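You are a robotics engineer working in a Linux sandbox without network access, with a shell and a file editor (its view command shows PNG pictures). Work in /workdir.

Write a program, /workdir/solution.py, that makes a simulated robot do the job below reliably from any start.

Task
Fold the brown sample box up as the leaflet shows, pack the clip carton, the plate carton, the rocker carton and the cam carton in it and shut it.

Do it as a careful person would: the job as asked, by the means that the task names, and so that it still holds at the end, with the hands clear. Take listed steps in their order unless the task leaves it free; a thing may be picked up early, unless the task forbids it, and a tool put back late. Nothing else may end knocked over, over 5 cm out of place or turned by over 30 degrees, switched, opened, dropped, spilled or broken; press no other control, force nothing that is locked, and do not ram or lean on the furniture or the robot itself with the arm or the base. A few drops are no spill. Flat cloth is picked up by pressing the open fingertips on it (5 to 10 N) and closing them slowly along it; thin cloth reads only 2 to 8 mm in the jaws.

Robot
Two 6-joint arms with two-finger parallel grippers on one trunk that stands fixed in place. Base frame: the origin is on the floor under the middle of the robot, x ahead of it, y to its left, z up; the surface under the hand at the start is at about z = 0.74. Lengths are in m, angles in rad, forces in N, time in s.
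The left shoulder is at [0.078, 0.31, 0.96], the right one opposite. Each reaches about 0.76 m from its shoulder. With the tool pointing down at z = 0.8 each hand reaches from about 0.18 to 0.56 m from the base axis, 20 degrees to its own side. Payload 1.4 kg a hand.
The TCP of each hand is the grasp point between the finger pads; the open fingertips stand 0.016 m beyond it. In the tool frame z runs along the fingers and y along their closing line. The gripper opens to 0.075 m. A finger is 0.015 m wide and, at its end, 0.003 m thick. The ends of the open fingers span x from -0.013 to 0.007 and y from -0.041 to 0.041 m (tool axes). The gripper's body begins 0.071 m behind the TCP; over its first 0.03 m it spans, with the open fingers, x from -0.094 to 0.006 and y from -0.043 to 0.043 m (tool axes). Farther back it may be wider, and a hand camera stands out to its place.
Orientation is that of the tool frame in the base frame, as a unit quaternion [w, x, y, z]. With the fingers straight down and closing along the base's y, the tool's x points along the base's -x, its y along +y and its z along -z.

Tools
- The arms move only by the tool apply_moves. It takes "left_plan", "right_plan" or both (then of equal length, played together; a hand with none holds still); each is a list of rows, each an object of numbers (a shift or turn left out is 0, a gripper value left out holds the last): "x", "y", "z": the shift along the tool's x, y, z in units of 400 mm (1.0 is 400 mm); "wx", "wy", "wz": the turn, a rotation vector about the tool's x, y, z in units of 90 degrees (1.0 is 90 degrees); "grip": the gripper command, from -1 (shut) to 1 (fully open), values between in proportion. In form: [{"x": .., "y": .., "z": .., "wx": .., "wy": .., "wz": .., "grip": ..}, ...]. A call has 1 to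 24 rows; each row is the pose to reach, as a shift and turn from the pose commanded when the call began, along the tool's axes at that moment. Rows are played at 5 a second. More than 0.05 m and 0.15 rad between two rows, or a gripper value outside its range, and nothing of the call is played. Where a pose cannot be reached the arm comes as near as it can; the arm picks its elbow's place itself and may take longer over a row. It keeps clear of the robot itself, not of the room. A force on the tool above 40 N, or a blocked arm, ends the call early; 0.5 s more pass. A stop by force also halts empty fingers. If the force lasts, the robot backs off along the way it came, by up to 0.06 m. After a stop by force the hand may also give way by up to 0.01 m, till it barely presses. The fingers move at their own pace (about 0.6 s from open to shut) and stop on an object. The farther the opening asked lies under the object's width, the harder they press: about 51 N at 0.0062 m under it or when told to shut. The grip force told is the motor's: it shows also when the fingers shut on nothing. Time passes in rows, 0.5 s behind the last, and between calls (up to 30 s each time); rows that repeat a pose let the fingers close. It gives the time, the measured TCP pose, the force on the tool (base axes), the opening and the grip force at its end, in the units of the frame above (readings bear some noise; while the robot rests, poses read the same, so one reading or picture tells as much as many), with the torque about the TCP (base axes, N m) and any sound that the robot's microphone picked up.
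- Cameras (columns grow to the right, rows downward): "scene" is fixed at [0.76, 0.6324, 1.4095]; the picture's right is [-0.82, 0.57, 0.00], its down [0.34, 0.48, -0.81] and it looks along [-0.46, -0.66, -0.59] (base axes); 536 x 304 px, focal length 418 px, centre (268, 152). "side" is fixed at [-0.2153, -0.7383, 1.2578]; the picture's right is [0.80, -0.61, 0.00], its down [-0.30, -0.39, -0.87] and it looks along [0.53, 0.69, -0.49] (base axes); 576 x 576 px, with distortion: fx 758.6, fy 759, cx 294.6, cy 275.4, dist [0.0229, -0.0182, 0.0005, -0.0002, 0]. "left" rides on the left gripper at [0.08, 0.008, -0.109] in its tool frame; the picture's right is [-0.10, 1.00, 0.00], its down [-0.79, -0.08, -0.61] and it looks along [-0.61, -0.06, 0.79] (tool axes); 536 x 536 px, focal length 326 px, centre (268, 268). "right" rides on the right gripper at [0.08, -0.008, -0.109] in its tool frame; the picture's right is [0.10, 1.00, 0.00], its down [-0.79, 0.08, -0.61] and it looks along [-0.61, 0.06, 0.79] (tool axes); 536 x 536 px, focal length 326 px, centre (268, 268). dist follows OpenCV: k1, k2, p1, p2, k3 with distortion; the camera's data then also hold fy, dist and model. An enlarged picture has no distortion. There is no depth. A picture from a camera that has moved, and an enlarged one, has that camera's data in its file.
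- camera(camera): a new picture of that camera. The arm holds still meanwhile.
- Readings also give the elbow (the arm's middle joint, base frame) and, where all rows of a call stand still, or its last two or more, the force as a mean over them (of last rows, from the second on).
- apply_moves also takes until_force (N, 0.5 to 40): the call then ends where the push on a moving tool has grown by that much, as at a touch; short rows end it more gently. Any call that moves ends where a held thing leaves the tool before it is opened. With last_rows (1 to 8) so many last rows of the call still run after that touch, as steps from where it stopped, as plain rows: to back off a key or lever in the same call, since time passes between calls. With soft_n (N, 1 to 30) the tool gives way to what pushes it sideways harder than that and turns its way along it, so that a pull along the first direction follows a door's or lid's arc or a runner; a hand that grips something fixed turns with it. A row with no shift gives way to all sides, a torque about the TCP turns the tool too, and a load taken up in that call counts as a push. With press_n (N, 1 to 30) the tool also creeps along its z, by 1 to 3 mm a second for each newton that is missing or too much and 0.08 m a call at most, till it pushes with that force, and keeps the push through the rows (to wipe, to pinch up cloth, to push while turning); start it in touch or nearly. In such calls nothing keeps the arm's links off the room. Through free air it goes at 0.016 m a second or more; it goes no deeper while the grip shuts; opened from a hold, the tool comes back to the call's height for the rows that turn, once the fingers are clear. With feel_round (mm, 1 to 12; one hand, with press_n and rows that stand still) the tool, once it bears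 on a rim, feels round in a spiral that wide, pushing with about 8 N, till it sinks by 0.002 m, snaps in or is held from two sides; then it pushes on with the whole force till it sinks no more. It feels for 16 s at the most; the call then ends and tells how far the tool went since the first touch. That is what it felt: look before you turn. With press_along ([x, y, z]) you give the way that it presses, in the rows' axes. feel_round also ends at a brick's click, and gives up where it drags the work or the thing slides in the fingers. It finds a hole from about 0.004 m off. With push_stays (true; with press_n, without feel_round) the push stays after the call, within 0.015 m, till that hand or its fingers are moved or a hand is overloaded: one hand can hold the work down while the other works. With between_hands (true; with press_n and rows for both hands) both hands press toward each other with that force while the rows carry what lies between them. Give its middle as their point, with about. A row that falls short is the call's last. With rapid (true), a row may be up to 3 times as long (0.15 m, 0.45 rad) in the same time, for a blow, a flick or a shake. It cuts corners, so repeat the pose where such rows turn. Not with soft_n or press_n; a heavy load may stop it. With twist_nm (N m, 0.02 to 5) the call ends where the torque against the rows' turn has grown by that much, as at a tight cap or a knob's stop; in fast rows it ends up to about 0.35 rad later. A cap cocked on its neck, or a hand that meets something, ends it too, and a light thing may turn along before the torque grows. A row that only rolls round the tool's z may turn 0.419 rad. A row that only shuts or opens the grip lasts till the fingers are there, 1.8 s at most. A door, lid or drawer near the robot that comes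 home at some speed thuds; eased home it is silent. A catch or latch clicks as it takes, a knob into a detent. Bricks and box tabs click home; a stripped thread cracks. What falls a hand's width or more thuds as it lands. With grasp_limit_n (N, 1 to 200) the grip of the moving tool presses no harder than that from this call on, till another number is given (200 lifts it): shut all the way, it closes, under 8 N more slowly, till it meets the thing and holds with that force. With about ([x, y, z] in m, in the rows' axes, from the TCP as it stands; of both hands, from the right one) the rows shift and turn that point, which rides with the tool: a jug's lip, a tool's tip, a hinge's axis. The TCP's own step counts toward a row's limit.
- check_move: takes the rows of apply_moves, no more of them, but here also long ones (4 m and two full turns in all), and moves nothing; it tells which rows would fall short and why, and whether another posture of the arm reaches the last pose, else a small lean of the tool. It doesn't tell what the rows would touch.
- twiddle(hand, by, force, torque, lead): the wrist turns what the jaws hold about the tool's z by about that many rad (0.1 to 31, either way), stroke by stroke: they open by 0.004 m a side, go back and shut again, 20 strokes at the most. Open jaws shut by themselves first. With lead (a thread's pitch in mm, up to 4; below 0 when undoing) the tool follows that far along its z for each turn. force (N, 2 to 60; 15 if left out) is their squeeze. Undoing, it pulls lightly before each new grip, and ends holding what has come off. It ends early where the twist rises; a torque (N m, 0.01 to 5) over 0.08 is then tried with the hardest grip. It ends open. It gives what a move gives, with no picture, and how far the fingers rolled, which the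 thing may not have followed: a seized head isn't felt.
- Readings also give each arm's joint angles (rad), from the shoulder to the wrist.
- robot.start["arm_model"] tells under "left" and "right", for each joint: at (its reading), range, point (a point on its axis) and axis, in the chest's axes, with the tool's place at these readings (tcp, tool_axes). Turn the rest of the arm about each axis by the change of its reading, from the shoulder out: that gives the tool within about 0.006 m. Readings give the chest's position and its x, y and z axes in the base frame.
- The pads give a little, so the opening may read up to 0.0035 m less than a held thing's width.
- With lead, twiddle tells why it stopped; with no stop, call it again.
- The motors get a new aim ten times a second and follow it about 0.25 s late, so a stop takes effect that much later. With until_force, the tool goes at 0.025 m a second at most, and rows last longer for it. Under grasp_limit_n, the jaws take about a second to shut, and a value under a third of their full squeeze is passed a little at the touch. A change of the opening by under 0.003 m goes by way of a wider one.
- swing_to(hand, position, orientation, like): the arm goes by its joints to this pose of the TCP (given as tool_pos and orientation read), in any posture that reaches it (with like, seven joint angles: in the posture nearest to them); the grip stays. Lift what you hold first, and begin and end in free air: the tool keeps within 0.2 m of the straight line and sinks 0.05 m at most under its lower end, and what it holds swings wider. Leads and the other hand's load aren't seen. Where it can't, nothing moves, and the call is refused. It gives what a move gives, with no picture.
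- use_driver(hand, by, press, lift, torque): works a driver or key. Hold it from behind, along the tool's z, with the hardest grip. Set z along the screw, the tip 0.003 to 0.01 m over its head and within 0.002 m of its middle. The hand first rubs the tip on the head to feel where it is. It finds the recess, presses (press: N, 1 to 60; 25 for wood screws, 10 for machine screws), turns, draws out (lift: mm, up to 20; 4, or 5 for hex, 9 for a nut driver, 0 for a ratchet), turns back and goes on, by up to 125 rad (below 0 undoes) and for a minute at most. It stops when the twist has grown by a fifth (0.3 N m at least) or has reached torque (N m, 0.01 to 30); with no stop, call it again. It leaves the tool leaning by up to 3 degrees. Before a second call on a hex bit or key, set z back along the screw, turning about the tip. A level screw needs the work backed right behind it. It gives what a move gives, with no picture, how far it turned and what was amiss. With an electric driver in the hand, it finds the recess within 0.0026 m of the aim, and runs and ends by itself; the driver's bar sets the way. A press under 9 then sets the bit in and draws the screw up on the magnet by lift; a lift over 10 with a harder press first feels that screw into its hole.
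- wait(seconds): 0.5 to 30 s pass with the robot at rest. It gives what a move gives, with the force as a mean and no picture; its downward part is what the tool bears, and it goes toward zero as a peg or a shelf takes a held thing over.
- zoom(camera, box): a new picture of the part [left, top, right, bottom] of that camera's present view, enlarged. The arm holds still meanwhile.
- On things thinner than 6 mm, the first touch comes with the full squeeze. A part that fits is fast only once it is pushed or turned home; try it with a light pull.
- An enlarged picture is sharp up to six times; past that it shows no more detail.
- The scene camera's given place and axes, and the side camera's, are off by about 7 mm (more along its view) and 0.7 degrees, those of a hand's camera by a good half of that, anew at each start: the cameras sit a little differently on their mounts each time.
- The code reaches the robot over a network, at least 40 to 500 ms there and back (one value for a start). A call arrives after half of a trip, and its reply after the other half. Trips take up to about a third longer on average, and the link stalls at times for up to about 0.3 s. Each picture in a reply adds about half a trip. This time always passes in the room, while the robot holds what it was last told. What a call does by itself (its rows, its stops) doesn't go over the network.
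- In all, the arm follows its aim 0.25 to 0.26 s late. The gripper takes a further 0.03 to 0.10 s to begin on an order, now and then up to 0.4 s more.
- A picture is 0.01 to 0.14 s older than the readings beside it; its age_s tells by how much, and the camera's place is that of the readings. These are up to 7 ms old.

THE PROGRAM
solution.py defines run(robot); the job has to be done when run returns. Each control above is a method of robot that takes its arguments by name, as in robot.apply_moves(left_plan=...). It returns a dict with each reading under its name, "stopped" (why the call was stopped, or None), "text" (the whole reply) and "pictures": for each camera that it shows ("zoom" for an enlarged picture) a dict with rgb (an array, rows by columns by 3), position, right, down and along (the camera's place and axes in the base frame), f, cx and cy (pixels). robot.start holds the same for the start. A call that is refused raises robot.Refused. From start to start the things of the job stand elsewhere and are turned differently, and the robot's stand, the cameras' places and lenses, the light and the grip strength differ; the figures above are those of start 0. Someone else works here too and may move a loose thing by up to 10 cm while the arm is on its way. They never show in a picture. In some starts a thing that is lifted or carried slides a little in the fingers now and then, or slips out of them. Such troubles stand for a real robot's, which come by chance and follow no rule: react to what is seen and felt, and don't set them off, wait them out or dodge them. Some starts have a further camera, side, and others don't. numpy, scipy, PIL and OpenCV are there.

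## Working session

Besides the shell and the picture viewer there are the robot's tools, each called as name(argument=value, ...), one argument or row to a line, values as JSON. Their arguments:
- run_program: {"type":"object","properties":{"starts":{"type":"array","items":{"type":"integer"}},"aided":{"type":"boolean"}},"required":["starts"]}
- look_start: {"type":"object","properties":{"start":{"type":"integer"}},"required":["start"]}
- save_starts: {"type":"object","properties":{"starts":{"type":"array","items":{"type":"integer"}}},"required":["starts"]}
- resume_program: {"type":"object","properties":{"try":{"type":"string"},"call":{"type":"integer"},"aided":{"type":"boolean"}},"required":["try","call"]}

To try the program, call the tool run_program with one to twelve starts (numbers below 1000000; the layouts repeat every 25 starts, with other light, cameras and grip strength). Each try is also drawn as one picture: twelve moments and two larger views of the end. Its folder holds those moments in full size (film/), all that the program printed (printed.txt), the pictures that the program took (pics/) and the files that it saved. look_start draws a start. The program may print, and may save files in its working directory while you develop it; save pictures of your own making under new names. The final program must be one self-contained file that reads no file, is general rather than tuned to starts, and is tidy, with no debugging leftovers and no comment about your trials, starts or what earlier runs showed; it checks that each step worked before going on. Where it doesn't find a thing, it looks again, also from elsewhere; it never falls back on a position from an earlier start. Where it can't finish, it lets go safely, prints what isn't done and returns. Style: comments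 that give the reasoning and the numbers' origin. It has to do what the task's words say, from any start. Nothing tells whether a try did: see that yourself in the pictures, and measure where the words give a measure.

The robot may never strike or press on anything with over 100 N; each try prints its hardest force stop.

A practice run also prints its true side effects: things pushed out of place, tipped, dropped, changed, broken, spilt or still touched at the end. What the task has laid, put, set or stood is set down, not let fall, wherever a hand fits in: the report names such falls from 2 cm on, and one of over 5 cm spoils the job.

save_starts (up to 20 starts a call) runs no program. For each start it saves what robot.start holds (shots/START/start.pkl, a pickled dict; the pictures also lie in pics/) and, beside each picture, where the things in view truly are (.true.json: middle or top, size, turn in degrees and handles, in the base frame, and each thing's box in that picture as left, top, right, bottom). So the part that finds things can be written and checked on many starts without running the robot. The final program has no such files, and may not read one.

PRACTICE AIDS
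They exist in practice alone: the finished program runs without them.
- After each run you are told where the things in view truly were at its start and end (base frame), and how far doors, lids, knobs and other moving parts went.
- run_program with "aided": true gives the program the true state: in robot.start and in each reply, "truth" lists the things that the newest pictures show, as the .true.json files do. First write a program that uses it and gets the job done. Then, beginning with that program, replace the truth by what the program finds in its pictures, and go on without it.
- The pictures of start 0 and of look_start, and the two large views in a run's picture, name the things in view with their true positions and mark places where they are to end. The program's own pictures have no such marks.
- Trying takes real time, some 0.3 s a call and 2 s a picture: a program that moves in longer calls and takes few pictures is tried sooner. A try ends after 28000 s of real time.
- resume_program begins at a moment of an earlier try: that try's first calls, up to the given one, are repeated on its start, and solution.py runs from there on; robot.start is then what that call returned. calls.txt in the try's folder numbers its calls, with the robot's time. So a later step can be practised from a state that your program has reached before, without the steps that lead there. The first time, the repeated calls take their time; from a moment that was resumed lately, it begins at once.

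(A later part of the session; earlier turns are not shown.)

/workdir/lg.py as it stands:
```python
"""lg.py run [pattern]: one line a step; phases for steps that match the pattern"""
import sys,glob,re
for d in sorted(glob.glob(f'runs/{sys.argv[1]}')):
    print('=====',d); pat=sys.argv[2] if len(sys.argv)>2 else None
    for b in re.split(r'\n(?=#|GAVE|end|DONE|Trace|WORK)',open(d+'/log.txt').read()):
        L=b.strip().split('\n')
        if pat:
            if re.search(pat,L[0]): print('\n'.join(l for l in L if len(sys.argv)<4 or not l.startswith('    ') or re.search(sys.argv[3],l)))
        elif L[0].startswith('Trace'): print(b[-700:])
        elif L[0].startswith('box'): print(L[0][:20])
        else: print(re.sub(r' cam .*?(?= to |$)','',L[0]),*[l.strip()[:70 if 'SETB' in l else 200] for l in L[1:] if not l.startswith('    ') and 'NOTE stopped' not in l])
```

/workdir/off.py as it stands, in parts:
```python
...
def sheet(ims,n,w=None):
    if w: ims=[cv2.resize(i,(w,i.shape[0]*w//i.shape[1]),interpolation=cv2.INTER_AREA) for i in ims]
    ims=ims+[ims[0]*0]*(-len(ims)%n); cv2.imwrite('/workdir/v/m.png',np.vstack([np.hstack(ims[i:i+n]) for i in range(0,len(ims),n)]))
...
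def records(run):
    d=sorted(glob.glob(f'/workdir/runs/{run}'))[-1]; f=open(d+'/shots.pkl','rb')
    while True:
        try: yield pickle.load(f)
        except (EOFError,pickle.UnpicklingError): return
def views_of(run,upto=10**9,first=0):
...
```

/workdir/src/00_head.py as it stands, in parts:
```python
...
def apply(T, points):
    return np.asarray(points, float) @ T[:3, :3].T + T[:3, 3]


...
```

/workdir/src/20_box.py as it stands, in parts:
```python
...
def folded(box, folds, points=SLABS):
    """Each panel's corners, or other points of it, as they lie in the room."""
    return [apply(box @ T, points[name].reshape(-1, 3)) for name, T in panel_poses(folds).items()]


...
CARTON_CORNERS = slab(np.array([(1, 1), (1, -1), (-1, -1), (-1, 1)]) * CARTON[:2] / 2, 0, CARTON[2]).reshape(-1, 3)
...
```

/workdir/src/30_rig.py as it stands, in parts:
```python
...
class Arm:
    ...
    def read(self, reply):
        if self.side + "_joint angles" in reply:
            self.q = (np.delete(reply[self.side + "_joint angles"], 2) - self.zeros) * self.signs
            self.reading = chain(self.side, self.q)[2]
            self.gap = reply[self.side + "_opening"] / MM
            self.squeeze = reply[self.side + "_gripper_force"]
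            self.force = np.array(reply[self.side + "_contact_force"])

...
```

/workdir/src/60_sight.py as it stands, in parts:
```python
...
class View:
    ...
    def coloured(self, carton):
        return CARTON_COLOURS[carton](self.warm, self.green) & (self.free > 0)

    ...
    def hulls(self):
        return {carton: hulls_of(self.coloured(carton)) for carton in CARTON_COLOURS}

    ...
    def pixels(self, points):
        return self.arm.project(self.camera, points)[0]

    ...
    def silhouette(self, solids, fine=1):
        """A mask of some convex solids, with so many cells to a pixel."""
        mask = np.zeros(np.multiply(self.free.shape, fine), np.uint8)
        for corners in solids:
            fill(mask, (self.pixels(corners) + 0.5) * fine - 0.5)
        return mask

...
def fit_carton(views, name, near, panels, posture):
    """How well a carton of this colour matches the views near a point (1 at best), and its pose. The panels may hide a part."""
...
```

```bash
cd /workdir; ls runs/078_start285/pics | tail -12; sed -n '650,672p' runs/078_start285/calls.txt | cut -c1-160; ls runs/078_start285/film
```

```text
838_right.json
838_right.png
841_left.json
841_left.png
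844_left.json
844_left.png
853_right.json
853_right.png
857_left.json
857_left.png
860_right.json
860_right.png
650 1114.2 s wait
651 1114.3 s camera
652 1129.4 s swing_to
653 1130.5 s wait
654 1130.6 s camera
655 1131.7 s apply_moves
656 1133.3 s apply_moves
657 1134.3 s apply_moves
658 1135.1 s apply_moves
659 1137.3 s apply_moves
660 1139.1 s swing_to
661 1140.4 s swing_to
662 1141.5 s wait
663 1141.6 s camera
664 1143.7 s swing_to
665 1144.9 s swing_to
666 1146.0 s wait
667 1146.1 s camera
668 1147.4 s swing_to
669 1148.5 s wait
670 1148.6 s camera
671 1152.9 s swing_to
672 1154.0 s wait
00_0s.png
01_48s.png
02_86s.png
03_165s.png
04_235s.png
05_372s.png
06_516s.png
07_780s.png
08_912s.png
09_1063s.png
10_1090s.png
11_1315s.png
```

```bash
cd /workdir; ls runs/078_start285/pics | grep png | awk -F_ '$1>690 && $1<740' | tr '\n' ' '; cat sh.py | head -30; cat off.py | head -50
```

```text
701_left.png 705_right.png 708_left.png 717_left.png 721_right.png 725_left.png 728_left.png 737_left.png """sh.py glob: Shut attempts, tersely"""
import sys,glob,re
for d in [d for g in sys.argv[1:] for d in sorted(glob.glob(f'runs/{g}'))]:
    T=open(d+'/log.txt').read()
    for b in re.split(r'\n(?=#|GAVE|end|DONE|Trace|WORK)',T):
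        L=b.strip().split('\n')
        if re.search(r'^#\d+ Shut',L[0]):
            print(d[-3:],L[0].replace('cam ','').replace('lean ',''),end='')
            for l in L[1:]:
                m=re.match(r'    (\w+): err (\S+) gap (\S+) sq \S+ F (\S+)',l)
                if m and m[1] not in('down','raise','lower','leave'): print('\n  ',m[1],m[2],'F',m[4],*re.findall(r'box \S+',l),end='')
                m=re.match(r' +b (\d+) T (\d+) f (\d+) edge (\S+) end \S+ tips (\S+) (\S+)',l)
                if m: print(f' b{m[1]} T{m[2]} f{m[3]} e{m[4]} t{m[6]}',end='')
                if 'SETBACK' in l or 'NOTE' in l: print(' ',l.strip()[:70],end='')
            print()
"""offline harness: rebuild views of a run"""
import os
os.environ['OMP_NUM_THREADS']='1'; os.environ['OPENBLAS_NUM_THREADS']='1'
import sys,glob,pickle,time
for f in sorted(glob.glob('/workdir/src/*.py')): exec(compile(open(f).read(),f,'exec'))
np.set_printoptions(precision=3,suppress=True,linewidth=200)
def load(run):
    d=sorted(glob.glob(f'/workdir/runs/{run}*'))[-1]; D=pickle.load(open(d+'/shots.pkl','rb'))
    class R: start=D['start']
    job=Job(R); job.arms=job.mover.arms; views=[]
    for s in D['shots']:
        if s['cam'] not in SIDES or s['zoom']: continue
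        for h,a in job.arms.items(): a.reading,a.gap=s['read'][h]; a.q=joints_for(h,a.reading)
        v=View(job.arms[s['cam']],job.arms[OTHER[s['cam']]],s['pic']); v.rgb=s['pic']['rgb']; v.truth=s['truth']; v.t=s['t']; v.shot=s; views.append(v)
    return job,views,D
def draw(v,solids,pts=None,text=''):
    im=(v.rgb[...,::-1]*(0.5+0.5*v.free[...,None])).astype(np.uint8)[:400].copy()
    for c in solids: cv2.polylines(im,[(v.pixels(c[len(c)//2:])*16).astype(np.int32)],True,(0,255,255),1,cv2.LINE_AA,4)
    if pts is not None:
        for p in pts: cv2.circle(im,tuple(p.round().astype(int).tolist()),1,(0,0,255),-1)
    cv2.putText(im,text,(3,392),0,.7,(255,255,255),2); return im
def sheet(ims,n,w=None):
    if w: ims=[cv2.resize(i,(w,i.shape[0]*w//i.shape[1]),interpolation=cv2.INTER_AREA) for i in ims]
    ims=ims+[ims[0]*0]*(-len(ims)%n); cv2.imwrite('/workdir/v/m.png',np.vstack([np.hstack(ims[i:i+n]) for i in range(0,len(ims),n)]))
def loadcal(run):
    job,views,D=load(run); E,job.scene.box=pickle.load(open(f'/workdir/v/err_{run}.pkl','rb'))
    for h,a in job.arms.items(): a.set_errors(E[h])
    for v in views: v.camera=v.arm.camera_pose(v.q)
    return job,views,D
SURVEYS='054_start4 054_start5 054_start6 054_start9 054_start12 054_start16 054_start18 054_start21 053_start22'.split()
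def topmap(views,ground=None,k=2):
    ch=[from_above(views,lambda v:v.rgb[...,c]) for c in (2,1,0)]
    im=np.dstack([m for m,s in ch]).astype(np.uint8)
    im=cv2.resize(im,None,fx=k,fy=k)
    if ground is not None:
        for m,c in ((ground.inside>0,(0,255,0)),(ground.to_clutter==0,(0,0,255))):
            cs,_=cv2.findContours(cv2.resize(m.astype(np.uint8),None,fx=k,fy=k,interpolation=0),cv2.RETR_LIST,cv2.CHAIN_APPROX_NONE); cv2.drawContours(im,cs,-1,c,1)
        for f,L in ground.leaflets: poly(im,apply(f,[(0,-L/2,0),(0,L/2,0),(.03,0,0)]),(255,0,255),k)
    return im
def poly(im,p,c,k=2): cv2.polylines(im,[(((cells_of(np.array(p))+.5)*k-.5)*16).astype(np.int32)],True,c,1,cv2.LINE_AA,4)
def upright(im,text='',k=2):
    im=im[50*k:220*k,60*k:300*k][::-1,::-1].copy(); cv2.putText(im,text,(3,18),0,.6,(0,255,255),2); return im
def records(run):
    d=sorted(glob.glob(f'/workdir/runs/{run}'))[-1]; f=open(d+'/shots.pkl','rb')
    while True:
        try: yield pickle.load(f)
        except (EOFError,pickle.UnpicklingError): return
def views_of(run,upto=10**9,first=0):
    for r in records(run):
        if r['kind']=='start': arms={h:Arm(h,r['start']) for h in SIDES}
```

View /workdir/runs/078_start285/film/11_1315s.png

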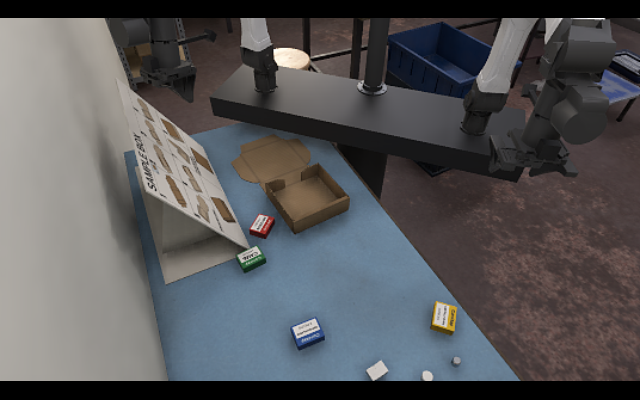

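```bash
cd /workdir; cat > t70.py <<'EOF'
exec(open('off.py').read())
run=sys.argv[1]; calls=[int(a) for a in sys.argv[2:]]
ims=[]
for r in records(run):
    if r.get('call') in calls and 'pic' in r:
        ims.append(r['pic']['rgb'][...,::-1].copy())
sheet(ims,len(ims))
EOF
sed -n 50,70p off.py; python3 - <<'EOF'
import os; os.chdir('/workdir')
exec(open('off.py').read())
for i,r in enumerate(records('078_start285')):
    if i in (1,2,3,4,50,51): print({k:(type(v).__name__ if not isinstance(v,(int,str,float)) else v) for k,v in r.items()})
    if i>52: break
EOF
```

```text
        if r['kind']=='start': arms={h:Arm(h,r['start']) for h in SIDES}
        if r['kind']=='cal': [arms[h].set_errors(r['errors'][h]) for h in SIDES]; cal=r; break
    V=[]
    for r in records(run):
        if r['kind']=='cal' and upto is None: break
        if r['kind']=='shot' and r['call']>=first:
            if upto and r['call']>upto: break
            for h,a in arms.items(): a.q,a.gap=r['read'][h]; a.reading=chain(h,a.q)[2]
            v=View(arms[r['cam']],arms[OTHER[r['cam']]],r['pic']); v.rgb=r['pic']['rgb']; v.r=r; V.append(v)
    return arms,V,cal
def ground_of(run):
    arms,V,cal=views_of(run,None)
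    return Ground(V,cal['box'],folded(cal['box'],FLAT)+[apply(c,1.4*CARTON_CORNERS) for c in cal['cartons'].values()])
{'kind': 'shot', 'cam': 'right', 'pic': 'dict', 'read': 'dict', 'truth': 'dict', 't': 4.2, 'tag': '', 'call': 4, 'box': 'ndarray', 'folds': 'dict', 'cartons': 'dict'}
{'kind': 'shot', 'cam': 'left', 'pic': 'dict', 'read': 'dict', 'truth': 'dict', 't': 10.0, 'tag': '', 'call': 9, 'box': 'ndarray', 'folds': 'dict', 'cartons': 'dict'}
{'kind': 'shot', 'cam': 'right', 'pic': 'dict', 'read': 'dict', 'truth': 'dict', 't': 13.4, 'tag': '', 'call': 12, 'box': 'ndarray', 'folds': 'dict', 'cartons': 'dict'}
{'kind': 'shot', 'cam': 'left', 'pic': 'dict', 'read': 'dict', 'truth': 'dict', 't': 16.7, 'tag': '', 'call': 15, 'box': 'ndarray', 'folds': 'dict', 'cartons': 'dict'}
{'kind': 'shot', 'cam': 'right', 'pic': 'dict', 'read': 'dict', 'truth': 'dict', 't': 298.0, 'tag': 'right side', 'call': 198, 'box': 'ndarray', 'folds': 'dict', 'cartons': 'dict'}
{'kind': 'step', 'type': 'Pinch', 'name': 'right side', 'result': 'dict', 'call': 198, 'box': 'ndarray', 'folds': 'dict', 'cartons': 'dict'}
```

```bash
cd /workdir; python3 t70.py 078_start285 654 655 673 674; python3 - <<'EOF'
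import os; os.chdir('/workdir')
exec(open('off.py').read())
for r in records('078_start285'):
    if r['kind']=='shot' and 650<r['call']<680: print(r['call'],r['cam'],r['tag'])
EOF
```

```text
651 right front wall
654 left rocker carton
663 left rocker carton
667 right rocker carton
670 left rocker carton
673 left rocker carton
```

View /workdir/v/m.png

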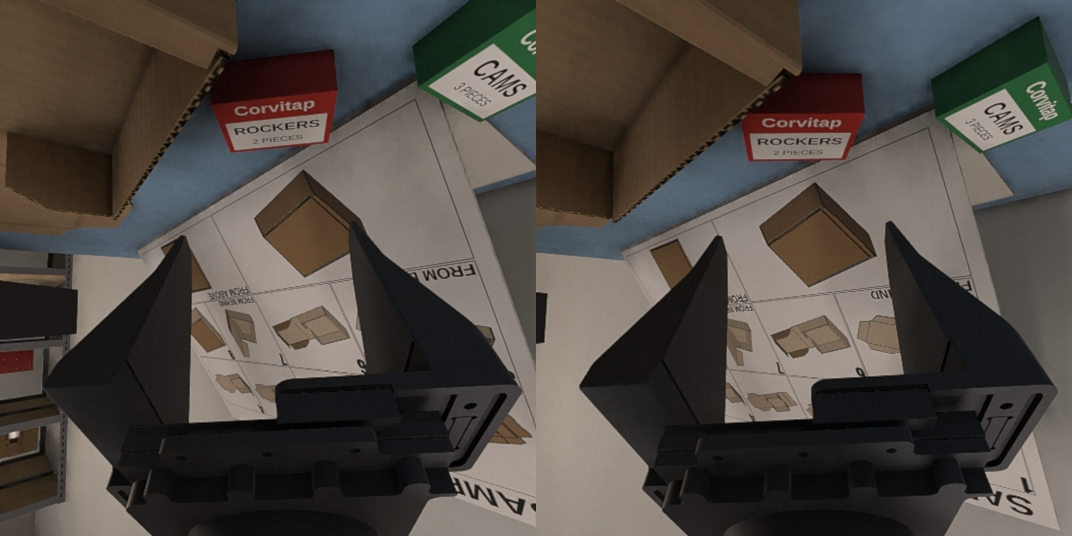

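```bash
cd /workdir; python3 lg.py '078_start270' 2>&1 | cut -c1-230 | tail -16; python3 lg.py '078_start269' 2>&1 | cut -c1-230 | tail -16; python3 lg.py '078_start269' 2>&1 | grep -i plate | cut -c1-200| head -5
```

```text
#753 Shift box l48 to 500,60,-70 => 500,60,-70 {}
#768 LiftLid back wall l10 => 503,58,-70 {back wall: 21, Lback ear: 93, Rback ear: 92}
#791 Carry clip l13 to 461,76,-70 => 456,86,-67 {} TRUE {Rback ear: 80}
#818 Carry rocker l29 to 478,20,-67 => 474,25,112 {} TRUE {Rback ear: 80}
#844 Carry to 532,42,-67 => 526,47,113 {} TRUE {Rback ear: 80}
#871 Carry plate r12 to 450,-110,0 => 449,-110,3 {} TRUE {Rback ear: 80}
#890 Carry plate l19 to 507,101,-67 SETBACK grip the fingers did not get to their place (lower) => 451,-108,0 {} TRUE {Rback ear: 80}
#932 Carry plate l18 to 507,101,-67 SETBACK grip the fingers did not get to their place (lower) => 450,-109,0 {} TRUE {Rback ear: 80}
#973 Carry plate l17 to 507,101,-67 SETBACK grip the fingers did not get to their place (lower) => 450,-109,2 {} TRUE {Rback ear: 80}
#1014 Carry to 532,42,-67 => 526,48,114 {} TRUE {Rback ear: 80}
#1040 Carry plate l18 to 507,101,-67 => 511,100,-69 {} TRUE {Rback ear: 80}
#1109 Carry to 530,50,-67 => 527,56,114 {} TRUE {Rback ear: 80}
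#1146 Carry to 534,49,-67 REPLAN => 533,31,112 {} TRUE {Rback ear: 80}
#1150 Shift box r41 to 320,0,0 => 322,-1,0 {} TRUE {Rback ear: 80}
#1184 Shut lid r11 => 319,-1,-3 {back wall: 89, lid: 95, lid flap: 90, Lback ear: 90, Llid wing: 90, Rside: 93}
end 2096s real 2608s calls 1247
#653 Pinch Llid wing r48 => 479,65,-41 {Llid wing: 66}
#672 Pinch Llid wing r50 => 480,64,-41 {Llid wing: 92}
#690 Pinch lid flap r27 => 482,61,-41 {front wall: 87, lid flap: 24}
#706 Pinch lid flap r35 => 480,64,-41 {front wall: 90, lid flap: 49, Lback ear: 93}
#721 Pinch lid flap r40 => 480,65,-41 {lid flap: 65}
#737 Carry to 240,-5,0 => 241,-5,-2 {}
#752 Shift box l32 to 400,-60,-40 => 403,-60,-39 {}
#768 LiftLid back wall r19 => 404,-59,-39 {back wall: 22}
#791 Carry to 359,-65,-39 => 357,-64,-38 {}
#818 Carry rocker l33 to 408,-104,-39 => 403,-97,-39 {}
#846 Carry plate l27 to 395,-19,-39 => 395,-16,-39 {}
#873 Carry clip l7 to 445,-59,-39 => 448,-65,-39 {}
#912 Shift box r34 to 400,-30,-10 => 401,-32,-11 {}
WORK not found: plate
#1050 Shut lid r12 => 401,-32,-10 {back wall: 88, lid: 94, lid flap: 90, Lback ear: 90, Rside: 93, Rback ear: 90}
end 1775s real 2548s calls 1110
#98 Carry plate l40 to 510,235,0 => 508,233,1 {}
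#846 Carry plate l27 to 395,-19,-39 => 395,-16,-39 {}
WORK not found: plate
```

```bash
cd /workdir; cat src/65_scene.py
```

```text
# ---------------------------------------------------------------- looking

def lookouts(arm):
    """Some thousand postures from which a hand's camera looks down at the table."""
    low, high = (-1.3, -0.6, 0.6, math.pi - 1.1, -0.8, -1.9), (1.3, 1.3, 2.7, math.pi + 0.5, 0.8, 1.9)
    q = np.random.default_rng(0).uniform(low, high, (30000, 6))
    q[:, 3] -= q[:, 1] + q[:, 2]  # what was drawn is the hand's whole pitch
    x, _, z = chain(arm.side, q)[2][:, :3, 3].T
    return q[(joint_room(q) > 0.1) & (x > 0.2) & (z > TABLE + 0.1) & (z < TABLE + 0.42)]


class Scene:
    """What is known of the things on the table."""

    def __init__(self):
        self.ground, self.box, self.folds, self.cartons = Unknown, on_table(0.4, 0, 0), dict(FLAT), {}

    @property
    def packed(self):
        """The cartons that lie in the box, with their poses in its frame."""
        local = {name: inv(self.box) @ carton for name, carton in self.cartons.items()}
        return {name: T for name, T in local.items() if is_locked(self.folds) and lies_inside(T)}

    @property
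    def slots(self):
        """A place in the box for each carton, so that those which are packed lie nearest to theirs."""
        packed, slots = self.packed, [pose(p=np.array((*slot, CARD)) * MM) for slot in SLOTS]
        return min((dict(zip(CARTON_COLOURS, order)) for order in itertools.permutations(slots)),
                   key=lambda places: sum(apart(places[name], carton)[0] for name, carton in packed.items()))

    @property
    def missing(self):
        return [name for name in CARTON_COLOURS if name not in self.cartons]

    @property
    def panels(self):
        return folded(self.box, self.folds)

    @property
    def shape(self):
        return Shape(numbers_of(self.box, self.folds))

    def move_box(self, box):
        self.cartons.update({name: box @ T for name, T in self.packed.items()})
        self.box = box


class Eyes:
    """Takes the hands' cameras to where they see best, and keeps the scene up to date."""

    def __init__(self, mover):
        self.mover, self.arms, self.scene = mover, mover.arms, mover.scene
        self.lookouts = {side: lookouts(arm) for side, arm in self.arms.items()}
        self.alarmed = False

    def picture(self, side):
        self.mover.rig.call("wait", seconds=0.5)  # a swing ends before the arm is at rest, and pictures are up to 0.14 s old
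        picture = self.mover.rig.call("camera", camera=side)["pictures"][side]
        return View(self.arms[side], self.arms[OTHER[side]], picture)

    def in_sight(self, side, points):
        """For each lookout: which points it has in the clear part of its picture, and where its camera is."""
        arm = self.arms[side]
        cameras = arm.camera_pose(self.lookouts[side])
        pixels, depths = arm.project(cameras, points)
        aside, row = abs(pixels[..., 0] - arm.centre[0]), pixels[..., 1]
        steep = unit(cameras[:, None, :3, 3] - points)[..., 2] > 0.5
        return (depths > 0.1) & (aside < 255) & (row > 12) & (row < FINGERTIP_ROW + aside / 4) & steep, cameras[:, :3, 3]

    def look_from(self, side, merits, target=None):
        """A view from the best lookout that the arm can get to."""
        postures = self.lookouts[side][np.argsort(-merits)[:1500]]
        postures = postures[self.mover.planner.free_room(side, postures, FULL_GAP, alone=True) > 0.025]
        for q in postures[:20]:
            try:
                needed = balls(side, np.linspace(self.arms[side].q, q, 5)[1:], FULL_GAP)
                if target is not None:
                    needed = np.vstack([needed, needed[-1:] + 0.7 * (target - needed[-1, 0])])
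                self.mover.make_room(OTHER[side], needed)
                self.mover.swing(side, q)
                return self.picture(side)
            except Setback:
                self.mover.let_go()
        raise Setback(f"the {side} camera can't get a view")

    def survey(self):
        """Views that together cover all within reach."""
        spots = np.array([(x, y, TABLE) for x in np.arange(0.2, 0.9, 0.05) for y in np.arange(-0.7, 0.75, 0.05)])
        spots = spots[np.hypot(spots[:, 0], np.maximum(abs(spots[:, 1]) - 0.25, 0)) < 0.87]
        views, wanted = [], np.ones(len(spots))
        for side in SIDES * 3:
            self.mover.rig.set_grip(side, 4)
            sight = self.in_sight(side, spots)[0]
            views.append(self.look_from(side, sight @ wanted))
            wanted *= 1 - 0.8 * sample(views[-1].free, views[-1].pixels(spots))
        return views

    def align(self, views, matches):
        """Take the newest views into the calibration, first roughly and then ever more finely."""
        scene, new = self.scene, views[len(matches):]
        for reach in (24, 12, 5, 3):
            shifts = [view.offset(scene.panels, 80) if reach == 24 else 0 for view in new]
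            found = [view.match(scene.box, FLAT, reach, shift) for view, shift in zip(new, shifts)]
            scene.box = calibrate(self.arms, views, matches + found, scene.box, reach / 6)
        matches += found

    def calibrating_views(self):
        """Find the blank, and learn the arms' errors from many views of it."""
        scene, views, matches = self.scene, self.survey(), []
        scene.box, share = find_box(views, FLAT, range(-180, 180, 6))
        if share < 0.3:
            raise Setback("the blank is not in sight")
        self.align(views, matches)
        scene.ground = Ground(views, scene.box, scene.panels)
        rim = np.vstack(scene.panels)[::3]
        for side in SIDES:
            sight, places = self.in_sight(side, rim[rim[:, 0] > 0.17])
            good = np.minimum(sight.mean(1), 0.6) * 20 - 10 * np.maximum(places[:, 2] - TABLE - 0.3, 0)
            for _ in range(10):
                # The less a posture is like the earlier ones, the more it tells.
                novelty = cdist(self.lookouts[side], [view.q for view in views if view.arm.side == side], "seuclidean",
                                V=self.lookouts[side].var(0)).min(1)
                views.append(self.look_from(side, good + novelty))
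                self.align(views, matches)
        scene.box = calibrate(self.arms, views, [view.match(scene.box, FLAT, 3) for view in views], scene.box, 0.5)
        if sum(scene.shape.doubt(view) > 0.2 for view in views) > 1:
            raise Setback("the views of the blank disagree; it may have been moved")
        return views

    def get_bearings(self):
        scene = self.scene
        for arm in self.arms.values():
            arm.set_errors(USUAL_ERRORS)
        views = self.calibrating_views()
        scene.cartons = {name: carton for name in CARTON_COLOURS if (carton := find_carton(views, name, scene.panels)) is not None}
        for name in scene.missing:
            self.search_for(name)
        own_things = scene.panels + [apply(carton, 1.4 * CARTON_CORNERS) for carton in scene.cartons.values()]
        scene.ground = Ground(views, scene.box, own_things)

    def views_of(self, points, most, steepness=2):
        """Ever more views of some points, each from another direction; steepness is the worth of one from straight above."""
        middle, views = points.mean(0), []
        sights = {side: self.in_sight(side, points) for side in SIDES}
        while len(views) < most:
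            merits = {}
            for side, (sight, places) in sights.items():
                directions, earlier = unit(places - middle), [-Z] + [unit(view.camera[:3, 3] - middle) for view in views]
                novelty = np.minimum(cdist(directions, earlier).min(1), 0.7)
                effort = 8 * np.linalg.norm(places - middle, axis=1) + 0.2 * abs(self.lookouts[side] - self.arms[side].q).max(1)
                merits[side] = 10 * sight.mean(1) + 4 * novelty + steepness * directions[:, 2] - effort
            side = max(SIDES, key=lambda side: merits[side].max())
            views.append(self.look_from(side, merits[side], middle))
            yield views

    def look_at_box(self, guesses, unsure):
        """Look from ever more sides until the box's place and the angles of the unsure panels are known."""
        scene = self.scene
        corners = dict(zip(PANELS, scene.shape.placed(SLABS)))
        points = np.vstack([own[::4] for own in corners.values()] + [corners[name] for name in unsure[:1] * 4])
        guesses = [numbers_of(scene.box, scene.folds), *guesses]
        enough = np.r_[0.0012, 0.0012, 0.5, [2.5 if name in unsure[:1] else np.inf for name in PANELS]]
        for views in itertools.islice(self.views_of(points[points[:, 0] > BEAM[1, 0]], 5), 1, None):
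            numbers, spread = fit_shape(views, guesses, unsure)
            shape = Shape(numbers)
            doubt = np.mean([shape.doubt(view) for view in views])
            if doubt < 0.08 and (spread < enough).all():
                break
            if doubt > 0.08:
                guesses += [numbers, numbers_of(find_box(views, shape.folds, numbers[2] + np.arange(-60, 61, 6))[0], shape.folds)]
                unsure = list(dict.fromkeys(unsure + loose(shape.folds)))
        if doubt > 0.25 or spread[:2].max() > 0.004:
            scene.move_box(find_box(self.survey(), scene.folds, range(-180, 180, 6))[0])
            raise Setback("the box doesn't look as it should")
        scene.move_box(shape.box)
        scene.folds = shape.folds
        self.note_cartons(views)

    def note_cartons(self, views):
        """Bring up to date the loose cartons that these views show, and forget those whose places are bare."""
        cartons = self.scene.cartons
        for name in cartons.keys() - self.scene.packed.keys():
            found, spot = find_carton(views, name, self.scene.panels, cartons[name]), apply(cartons[name], CARTON_CORNERS * (0.6, 0.6, 1))
            if found is not None:
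                cartons[name] = found
            elif any(view.sees(spot).all() and sample(np.float32(view.table), view.pixels(spot)).mean() > 0.6 for view in views):
                self.look_at_carton(name)

    def look_inside(self):
        """Bring the packed cartons up to date, if the lid leaves them in sight."""
        if self.scene.folds["back wall"] + self.scene.folds["lid"] < 110:
            for name in self.scene.packed:
                self.look_at_carton(name)

    def look_at_carton(self, name, *other_places):
        """Look for a carton where it should be, then at the other places, then everywhere."""
        scene = self.scene
        for near in (scene.cartons[name], *other_places):
            for views in self.views_of(apply(near, CARTON_CORNERS * (3, 4, 1)), 3, 20 if name in scene.packed else 2):
                if (found := find_carton(views[-1:], name, scene.panels, near)) is not None:
                    scene.cartons[name] = found
                    if name in scene.packed:
                        # Measured from the box in the same view, its place is free of the arm's error.
                        scene.cartons[name] = scene.box @ inv(self.shape_in(views[-1]).box) @ found
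                    return
        del scene.cartons[name]
        self.search_for(name)

    def search_for(self, name):
        """Look over the whole table, and closer at whatever has a carton's colour."""
        for spot in spots_of(self.survey(), name)[:4]:
            near = on_table(*spot, 0)
            for views in self.views_of(apply(near, CARTON_CORNERS * (3, 4, 1)), 2):
                if (found := find_carton(views, name, self.scene.panels, near)) is not None:
                    self.scene.cartons[name] = found
                    return

    def shape_in(self, view):
        """The box, folded about as is known, at the place where one view shows it."""
        folds = self.scene.folds
        give = [4 if name in loose(folds) else 0.01 for name in PANELS]
        return Shape(refine([view], numbers_of(self.scene.box, folds), np.r_[0.008, 0.008, 2, give], (14, 6, 3))[0])

    def box_from(self, view):
        """Where the box lies for a hand that is just above its work. It has to be about where it was seen before."""
        shape = self.shape_in(view)
        alarmed = apart(shape.box, self.scene.box)[0] > 0.011 or shape.doubt(view) > 0.15
        # A second alarm right after the box was looked at again is this one view's fault.
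        self.alarmed = alarmed and not self.alarmed
        if self.alarmed:
            raise Setback("the box has been moved")
        return self.scene.box if alarmed else shape.box

    def confirm(self, side, name):
        """Look at a carton from just above, and tell whether it lies near enough to where it was for the plan to hold."""
        scene = self.scene
        carton, found = scene.cartons[name], find_carton([self.picture(side)], name, scene.panels, scene.cartons[name])
        if found is None:
            raise Setback(f"the {name} is gone")
        scene.cartons[name] = min(found, found @ pose(rot(Z * math.pi)), key=lambda T: apart(carton, T)[1])
        self.alarmed = np.greater(apart(carton, scene.cartons[name]), np.multiply((0.012, 12 * DEG), 1 + self.alarmed)).any()
        return not self.alarmed
```

```bash
cd /workdir; awk '/^#912/,/^#1050/' runs/078_start269/log.txt | cut -c1-200 | head -30; python3 - <<'EOF'
import os; os.chdir('/workdir')
exec(open('off.py').read())
print([(r['call'],r['cam'][0],len(r['cartons'])) for r in records('078_start269') if r['kind']=='shot' and 900<r['call']<1055])
EOF
awk '/^def colour_of|^def paint_of|^def spots_of|^def find_carton/,/^class |^# -----/' src/60_sight.py | head -130
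```

```text
#912 Shift box r34 cam -90 lean 1>-180 x76 | to 400,-30,-10
    down: err 2,0,4 gap 24/24 sq 0 F 0,1,1 
    grip: err 0,0,1 gap 2/3 sq 24 F 1,2,0 
    leave: err -1,-2,-5 gap 24/24 sq 0 F -5,-4,-1 
    look 2: [0.02, 0.04] [0.8 0.7 0.1] []
  => 401,-32,-11 {} 
WORK not found: plate
    look 2: [0.02, 0.04] [0.8 0.8 0.1] [(23, (0.4)), (63, (1.1)), (90, (1.1))]
#1050 Shut lid r12 cam 173 lean 28>-137 x-14 | cam 180 lean 55>90 x76 cam -131 lean 54>120 x-75 
[(903, 'r', 4), (906, 'r', 4), (909, 'r', 4), (912, 'r', 4), (916, 'r', 4), (924, 'r', 4), (928, 'l', 4), (932, 'r', 4), (935, 'r', 4), (939, 'l', 4), (942, 'l', 4), (946, 'r', 3), (951, 'l', 3), (955, 'r', 3), (959, 'l', 3), (963, 'r', 3), (966, 'l', 3), (969, 'l', 3), (972, 'l', 3), (975, 'l', 3), (978, 'l', 3), (981, 'r', 3), (984, 'r', 3), (987, 'r', 3), (991, 'l', 3), (995, 'r', 3), (999, 'l', 3), (1003, 'r', 3), (1006, 'l', 3), (1009, 'l', 3), (1012, 'l', 3), (1015, 'l', 3), (1018, 'l', 3), (1021, 'r', 3), (1025, 'l', 3), (1029, 'r', 3), (1033, 'l', 3), (1037, 'r', 3), (1040, 'l', 3), (1043, 'r', 3), (1046, 'l', 3), (1050, 'r', 3), (1053, 'l', 4)]
def spots_of(views, name):
    """Places on the table that show a carton's colour, the nearest to the robot first."""
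    likely = ndimage.gaussian_filter(from_above(views, lambda view: view.coloured(name), CARTON[2] / 2 * MM)[0], 3)
    return sorted(CELLS[(likely > 0.1) & (likely == ndimage.maximum_filter(likely, 15))], key=np.linalg.norm)


def find_carton(views, name, panels, near=None):
    """The pose of a carton, wherever these views show it or else near an earlier pose; None if they don't."""
    spots = spots_of(views, name)
    if near is not None:
        spots = [near[:2, 3]] + [spot for spot in spots if np.linalg.norm(spot - near[:2, 3]) < 0.13]
    fits = [fit_carton(views, name, spot, panels, np.eye(4)) for spot in spots]
    score, carton = max(fits + [(0.52, None)], key=lambda fit: fit[0])
    fits = [fit_carton(views, name, spot, panels, posture) for spot in spots for posture in STANDING if near is not None and score < 0.7]
    return max(fits + [(0.85, carton)], key=lambda fit: fit[0])[1]
```

```bash
cd /workdir; cat > t70.py <<'EOF'
exec(open('off.py').read())
run=sys.argv[1]; calls=[int(a) for a in sys.argv[2:]]
ims=[]
for r in records(run):
    if r.get('call') in calls and 'pic' in r:
        im=r['pic']['rgb'][:380,:,::-1].copy(); cv2.putText(im,str(r['call']),(3,370),0,.8,(255,255,255),2); ims.append(im)
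sheet(ims,min(len(ims),3),400 if len(ims)>3 else None)
EOF
python3 t70.py 078_start269 935 939 942 969 972 975 1006 1009 1012; awk '/^def fit_carton/,/^def slip_of|^def spots_of/' src/60_sight.py; grep -n "def coloured" -A14 src/60_sight.py; grep -n "CARTON_COLOURS =" -A4 src/*.py
```

```text
def fit_carton(views, name, near, panels, posture):
    """How well a carton of this colour matches the views near a point (1 at best), and its pose. The panels may hide a part."""
    def corners(place, swollen=1):
        return [apply(on_table(*place), apply(posture, CARTON_CORNERS) * swollen)]

    def score(place):
        return sum(view.covered(image, corners(place)) for view, image in zip(views, evidence))

    views = [view for view in views if view.sees(corners((*near, 0))[0]).mean() > 0.7]
    views = sorted(views, key=lambda view: np.linalg.norm(view.camera[:3, 3] - (*near, TABLE)))[:4]
    if not views:
        return 0.0, None
    hulls, clear = [view.hulls[name] for view in views], [view.past(panels, (*near, TABLE + 0.01)) for view in views]
    # The label's coloured border is too thin to show from afar, so white beside a hull counts nearly as much.
    # In front of the box, so does all that is bluer than card.
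    pale = [view.label | (view.warm < 0.5) & view.silhouette(panels) for view in views]
    evidence = [np.float32(np.where(hull, 1, np.where(likely > sum(view.hulls.values()), 0.8, -1))) * mask
                for view, hull, likely, mask in zip(views, hulls, pale, clear)]
    place, _ = max((climb(score, (*near, yaw), (0.008, 0.008, 12), 5) for yaw in range(0, 180, 45)), key=lambda fit: fit[1])
    area = sum(max(view.covered(mask, corners(place)), view.covered(view.free, corners(place)) * 0.7)
               for view, mask in zip(views, clear)) + 1
    own, around = (sum(view.covered(hull, corners(place, swollen)) for view, hull in zip(views, hulls))
                   for swollen in (1, (1.6, 1.8, 1)))
    return min(score(place) - 2 * (around - own), 1.5 * own) / area, on_table(*place) @ posture


def slip_of(view, name, held):
51:    def coloured(self, carton):
52-        return CARTON_COLOURS[carton](self.warm, self.green) & (self.free > 0)
53-
54-    @functools.cached_property
55-    def hulls(self):
56-        return {carton: hulls_of(self.coloured(carton)) for carton in CARTON_COLOURS}
57-
58-    def past(self, plates, point):
59-        """1 where neither the robot nor any of these plates stands before a point's surroundings."""
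60-        ends = np.array([self.camera[:3, 3], point])
61-        before = [corners for corners in plates if np.prod((ends - corners[0]) @ (corners[len(corners) // 2] - corners[0])) < 0]
62-        return self.free * (1 - self.silhouette(before))
63-
64-    def sees(self, points):
65-        pixels, depths = self.arm.project(self.camera, points)
src/60_sight.py:293:CARTON_COLOURS = {
src/60_sight.py-294-    "clip carton": lambda warm, green: (warm > 1.25) & (green > 0.22),  # yellow
src/60_sight.py-295-    "plate carton": lambda warm, green: (warm < -0.27) & (green < 0.08),  # blue
src/60_sight.py-296-    "rocker carton": lambda warm, green: (warm > 0.9) & (green < -0.28),  # red
src/60_sight.py-297-    "cam carton": lambda warm, green: (warm < 0.5) & (green > 0.17),  # green
```

View /workdir/v/m.png

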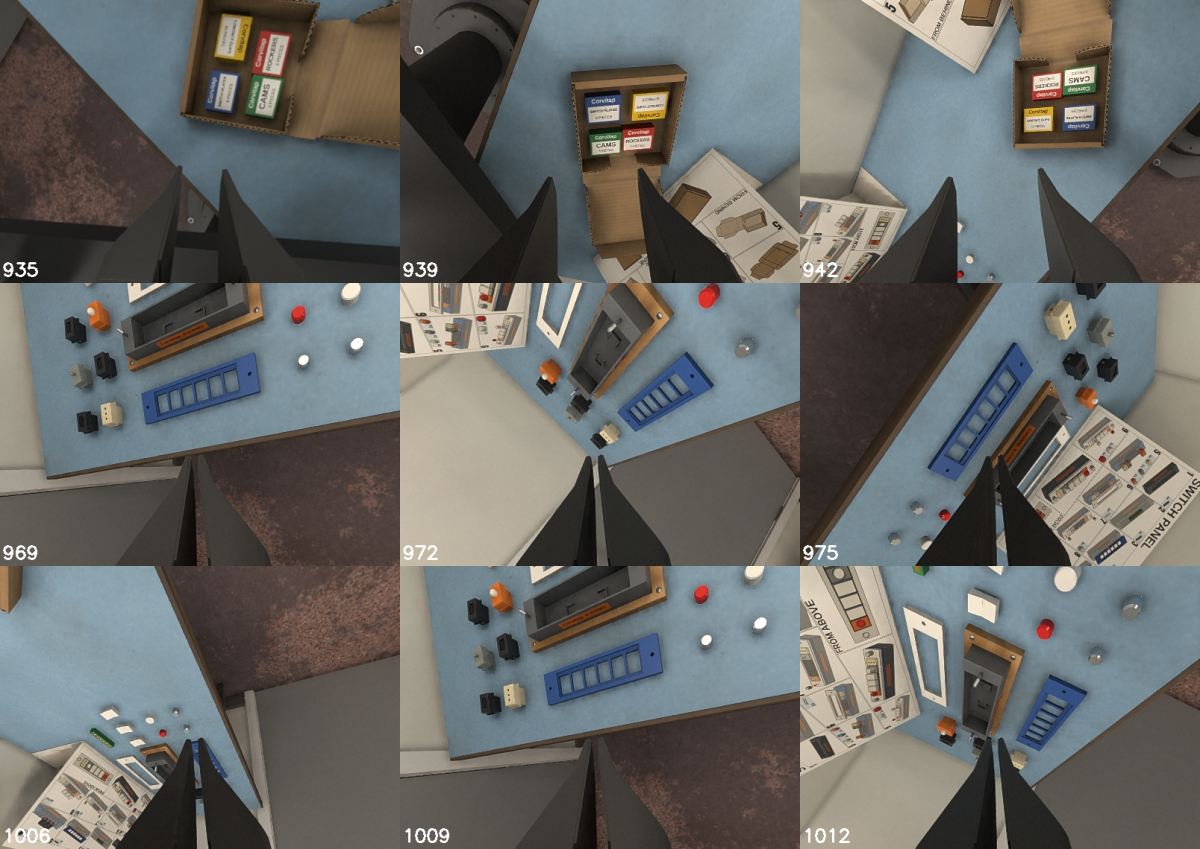

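```bash
cd /workdir; sed -n 1,57p src/60_sight.py; sed -n 285,305p src/60_sight.py; cat > t71.py <<'EOF'
exec(open('off.py').read())
run=sys.argv[1]; name=sys.argv[2]+' carton'; calls=[int(a) for a in sys.argv[3:]]
arms,V,cal=views_of(run,max(calls),min(calls))
ims=[]
for v in V:
    if v.r['call'] not in calls: continue
    r=v.r; panels=folded(r['box'],r['folds']); near=r['cartons'].get(name)
    if near is None: near=last
    last=near
    s,c=fit_carton([v],name,near[:2,3],panels,np.eye(4))
    px=v.pixels(apply(near,CARTON_CORNERS)); x,y=px.mean(0).astype(int)
    sl=np.s_[max(y-50,0):y+50,max(x-50,0):x+50]
    m=v.silhouette([apply(near,CARTON_CORNERS)])>0
    print(r['call'],round(s,2),'warm pct',np.percentile(v.warm[m],[2,10,25,50]),'green',np.percentile(v.green[m&(v.warm<0)],[2,50,98]) if (m&(v.warm<0)).any() else '')
    a=cv2.resize(v.rgb[sl][...,::-1],(200,200)); b=cv2.resize(np.dstack([v.coloured(name)[sl],v.hulls[name][sl]>0,v.label[sl]]).astype(np.uint8)*255,(200,200),interpolation=0)
    ims.append(np.vstack([a,b]))
sheet(ims,len(ims))
EOF
python3 t71.py 078_start269 plate 900 903 906 909 935 939 942
```

```text
# ---------------------------------------------------------------- pictures

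# Colours are told apart by two ratios that shade leaves alone: warm is ln(red / blue), and green is
# ln(green) less the mean of the other two. Both count from the blue table's, which takes a camera's cast out.
# Grey is then 0.35 warm and the card 0.8; the floor is as warm as the card, but 0.1 less green.
GREY = 0.35
FINGERTIP_ROW, PALM_ROW = 215, 380  # where the hand begins in its own camera's pictures


def ramp(values, low, high):
    return np.clip((values - low) / (high - low), 0, 1)


def sample(image, pixels):
    return ndimage.map_coordinates(image, [pixels[..., 1], pixels[..., 0]], order=1, output=np.float32)


def fill(mask, pixels, value=1):
    """Paint the convex hull of some pixels."""
    hull = cv2.convexHull(np.clip(pixels * 16, -1e6, 1e6).round().astype(np.int32))
    cv2.fillConvexPoly(mask, hull, value, shift=4)


def sum_over(mask, image):
    return cv2.mean(image, mask)[0] * cv2.countNonZero(mask)


class View:
    """A picture from a hand's camera, with the joint angles at which it was taken."""

    def __init__(self, arm, other, picture):
        self.arm, self.q, self.camera = arm, arm.q, arm.camera_pose(arm.q)
        red, green, blue = cv2.split(np.log(cv2.GaussianBlur(picture["rgb"].astype(np.float32), (0, 0), 0.8) + 6))
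        colours = np.array([red - blue, green - (red + blue) / 2, (red + green + blue) / 3])
        palm = np.median(colours[:, 440:500, 150:400], axis=(1, 2))
        table = np.abs(colours[0] - palm[0] + 0.42) < 0.2
        reference = np.median(colours[:, table], axis=1) if table.sum() > 5000 else palm + (-GREY, 0.04, 1)
        self.warm, self.green, self.light = colours - reference[:, None, None].astype(np.float32)
        self.free = self.unhidden(other)
        card = ramp(self.warm, 0.5, 0.65) * ramp(self.warm, 1.5, 1.3) * ramp(abs(self.green - 0.04), 0.12, 0.08)
        self.card = (2 * card - 1) * self.free
        self.table = (abs(self.warm) < 0.17) & (abs(self.green) < 0.07) & (self.light > -0.9)
        self.label = (self.warm > 0.15) & (self.warm < 0.6) & (abs(self.green + 0.03) < 0.15)

    def ridges(self):
        """How sharply the light changes: above 0 at a cut edge of the card, which shows its dark flutes."""
        steepness = np.sqrt(cv2.GaussianBlur(np.square(np.gradient(self.light)).sum(0), (0, 0), 1.8))
        return (1.5 * np.tanh((steepness / 0.08) ** 1.5 / 1.5) - 0.4) * cv2.erode(self.free, np.ones((5, 5)))

    def coloured(self, carton):
        return CARTON_COLOURS[carton](self.warm, self.green) & (self.free > 0)

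    def hulls(self):
        return {carton: hulls_of(self.coloured(carton)) for carton in CARTON_COLOURS}

            before = height * sin(self.LEAFLET_LEAN) - x * cos(self.LEAFLET_LEAN)
            beside, above = abs(y) - length / 2 - 0.01, height - self.LEAFLET_HEIGHT
            distance = np.minimum(distance, np.maximum.reduce([before, beside, above]))
        return distance


# ---------------------------------------------------------------- the cartons

CARTON_COLOURS = {
    "clip carton": lambda warm, green: (warm > 1.25) & (green > 0.22),  # yellow
    "plate carton": lambda warm, green: (warm < -0.27) & (green < 0.08),  # blue
    "rocker carton": lambda warm, green: (warm > 0.9) & (green < -0.28),  # red
    "cam carton": lambda warm, green: (warm < 0.5) & (green > 0.17),  # green
}


def climb(score, start, steps, rounds):
    """The numbers near a start that score best, by ever finer steps along each."""
    best, value = np.array(start, float), score(start)
    for fineness in 0.5 ** np.arange(rounds).repeat(2):
        for step in np.vstack([np.diag(steps), -np.diag(steps)]) * fineness:
903 0.25 warm pct [-0.4   -0.245 -0.061  0.207] green [-0.138 -0.112 -0.088]
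906 0.77 warm pct [-0.425 -0.294 -0.113  0.221] green [-0.137 -0.111 -0.087]
909 0.37 warm pct [-0.481 -0.337 -0.15   0.187] green [-0.141 -0.111 -0.09 ]
935 0.22 warm pct [-0.38  -0.234 -0.102  0.187] green [-0.138 -0.11  -0.086]
939 0.49 warm pct [-0.494 -0.411 -0.103  0.258] green [-0.19  -0.101 -0.082]
942 0.37 warm pct [-0.396 -0.28  -0.083  0.227] green [-0.126 -0.104 -0.082]
```

View /workdir/v/m.png

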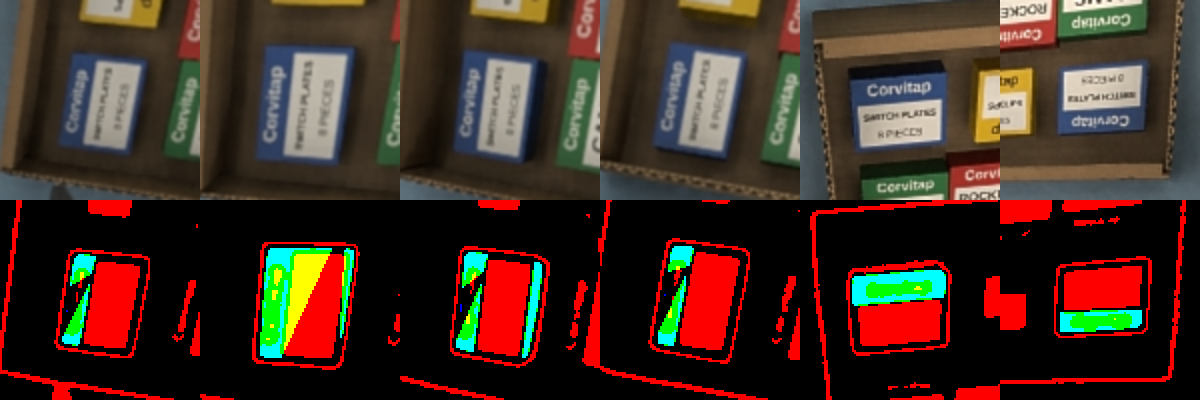

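```bash
cd /workdir; grep -n "def hulls_of" -A14 src/60_sight.py; python3 - <<'EOF'
import os; os.chdir('/workdir')
exec(open('off.py').read())
for r in records('078_start269'):
    if r['kind']=='shot' and r['call']==935: print({k:(v if not isinstance(v,(dict,np.ndarray)) else type(v).__name__) for k,v in r['truth'].items()}); print(str(r['truth'])[:600]); break
EOF
ls t*.py | tr '\n' ' '; grep -l "fit_carton" t*.py
```

```text
311:def hulls_of(mask):
312-    """The convex hulls of a mask's patches, with those that nearly touch taken as one."""
313-    labels, hulls = ndimage.label(ndimage.maximum_filter(mask, 5))[0] * mask, np.zeros(mask.shape, np.uint8)
314-    for i in np.flatnonzero(np.bincount(labels.ravel())[1:] > 20) + 1:
315-        fill(hulls, np.argwhere(labels == i)[:, ::-1])
316-    return hulls
317-
318-
319-def fit_carton(views, name, near, panels, posture):
320-    """How well a carton of this colour matches the views near a point (1 at best), and its pose. The panels may hide a part."""
321-    def corners(place, swollen=1):
322-        return [apply(on_table(*place), apply(posture, CARTON_CORNERS) * swollen)]
323-
324-    def score(place):
325-        return sum(view.covered(image, corners(place)) for view, image in zip(views, evidence))
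{'': 'dict', 'clip carton': 'dict', 'inside': 'dict', 'plate carton': 'dict', 'rocker carton': 'dict', 'cam carton': 'dict', 'front wall': 'dict', 'wall top': 'dict', 'left side': 'dict', 'right side': 'dict', 'left front ear': 'dict', 'inner wall': 'dict', 'right front ear': 'dict', 'back wall': 'dict', 'left back ear': 'dict', 'right back ear': 'dict', 'right lid wing': 'dict', 'lid': 'dict', 'leaflet': 'dict', 'left lid wing': 'dict', 'cap nut': 'dict', 'dimmer knob': 'dict', 'rocker': 'dict', 'lid flap': 'dict', 'lamp lens': 'dict'}
{'': {'name': 'brown sample box', 'centre': [0.399, -0.033, 0.741], 'size': [0.153, 0.153, 0.003], 'yaw': 170.0, 'tilt': 0, 'foot_top_z': [0.74, 0.743], 't': 1541.5}, 'clip carton': {'name': 'clip carton', 'centre': [0.441, -0.014, 0.753], 'size': [0.054, 0.042, 0.02], 'yaw': 170.0, 'tilt': 0, 'foot_top_z': [0.743, 0.763], 't': 1541.5}, 'inside': {'name': 'brown sample box inside', 'top': [0.399, -0.035, 0.743], 'size': [0.126, 0.116], 'yaw': 170.0, 't': 1541.5}, 'plate carton': {'name': 'plate carton', 'centre': [0.371, -0.001, 0.753], 'size': [0.054, 0.042, 0.02], 'yaw': -10.0, 'tilt': 0, 'f
t0.py t1.py t10.py t11.py t12.py t13.py t14.py t15.py t16.py t17.py t18.py t19.py t2.py t20.py t21.py t22.py t23.py t24.py t3.py t30.py t31.py t32.py t33.py t34.py t35.py t36.py t37.py t4.py t40.py t41.py t42.py t43.py t44.py t45.py t46.py t47.py t48.py t49.py t5.py t50.py t51.py t52.py t53.py t54.py t55.py t56.py t57.py t58.py t59.py t6.py t60.py t61.py t62.py t63.py t64.py t65.py t66.py t67.py t68.py t69.py t7.py t70.py t71.py t72.py t8.py t9.py tr.py t21.py
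t61.py
t71.py
```

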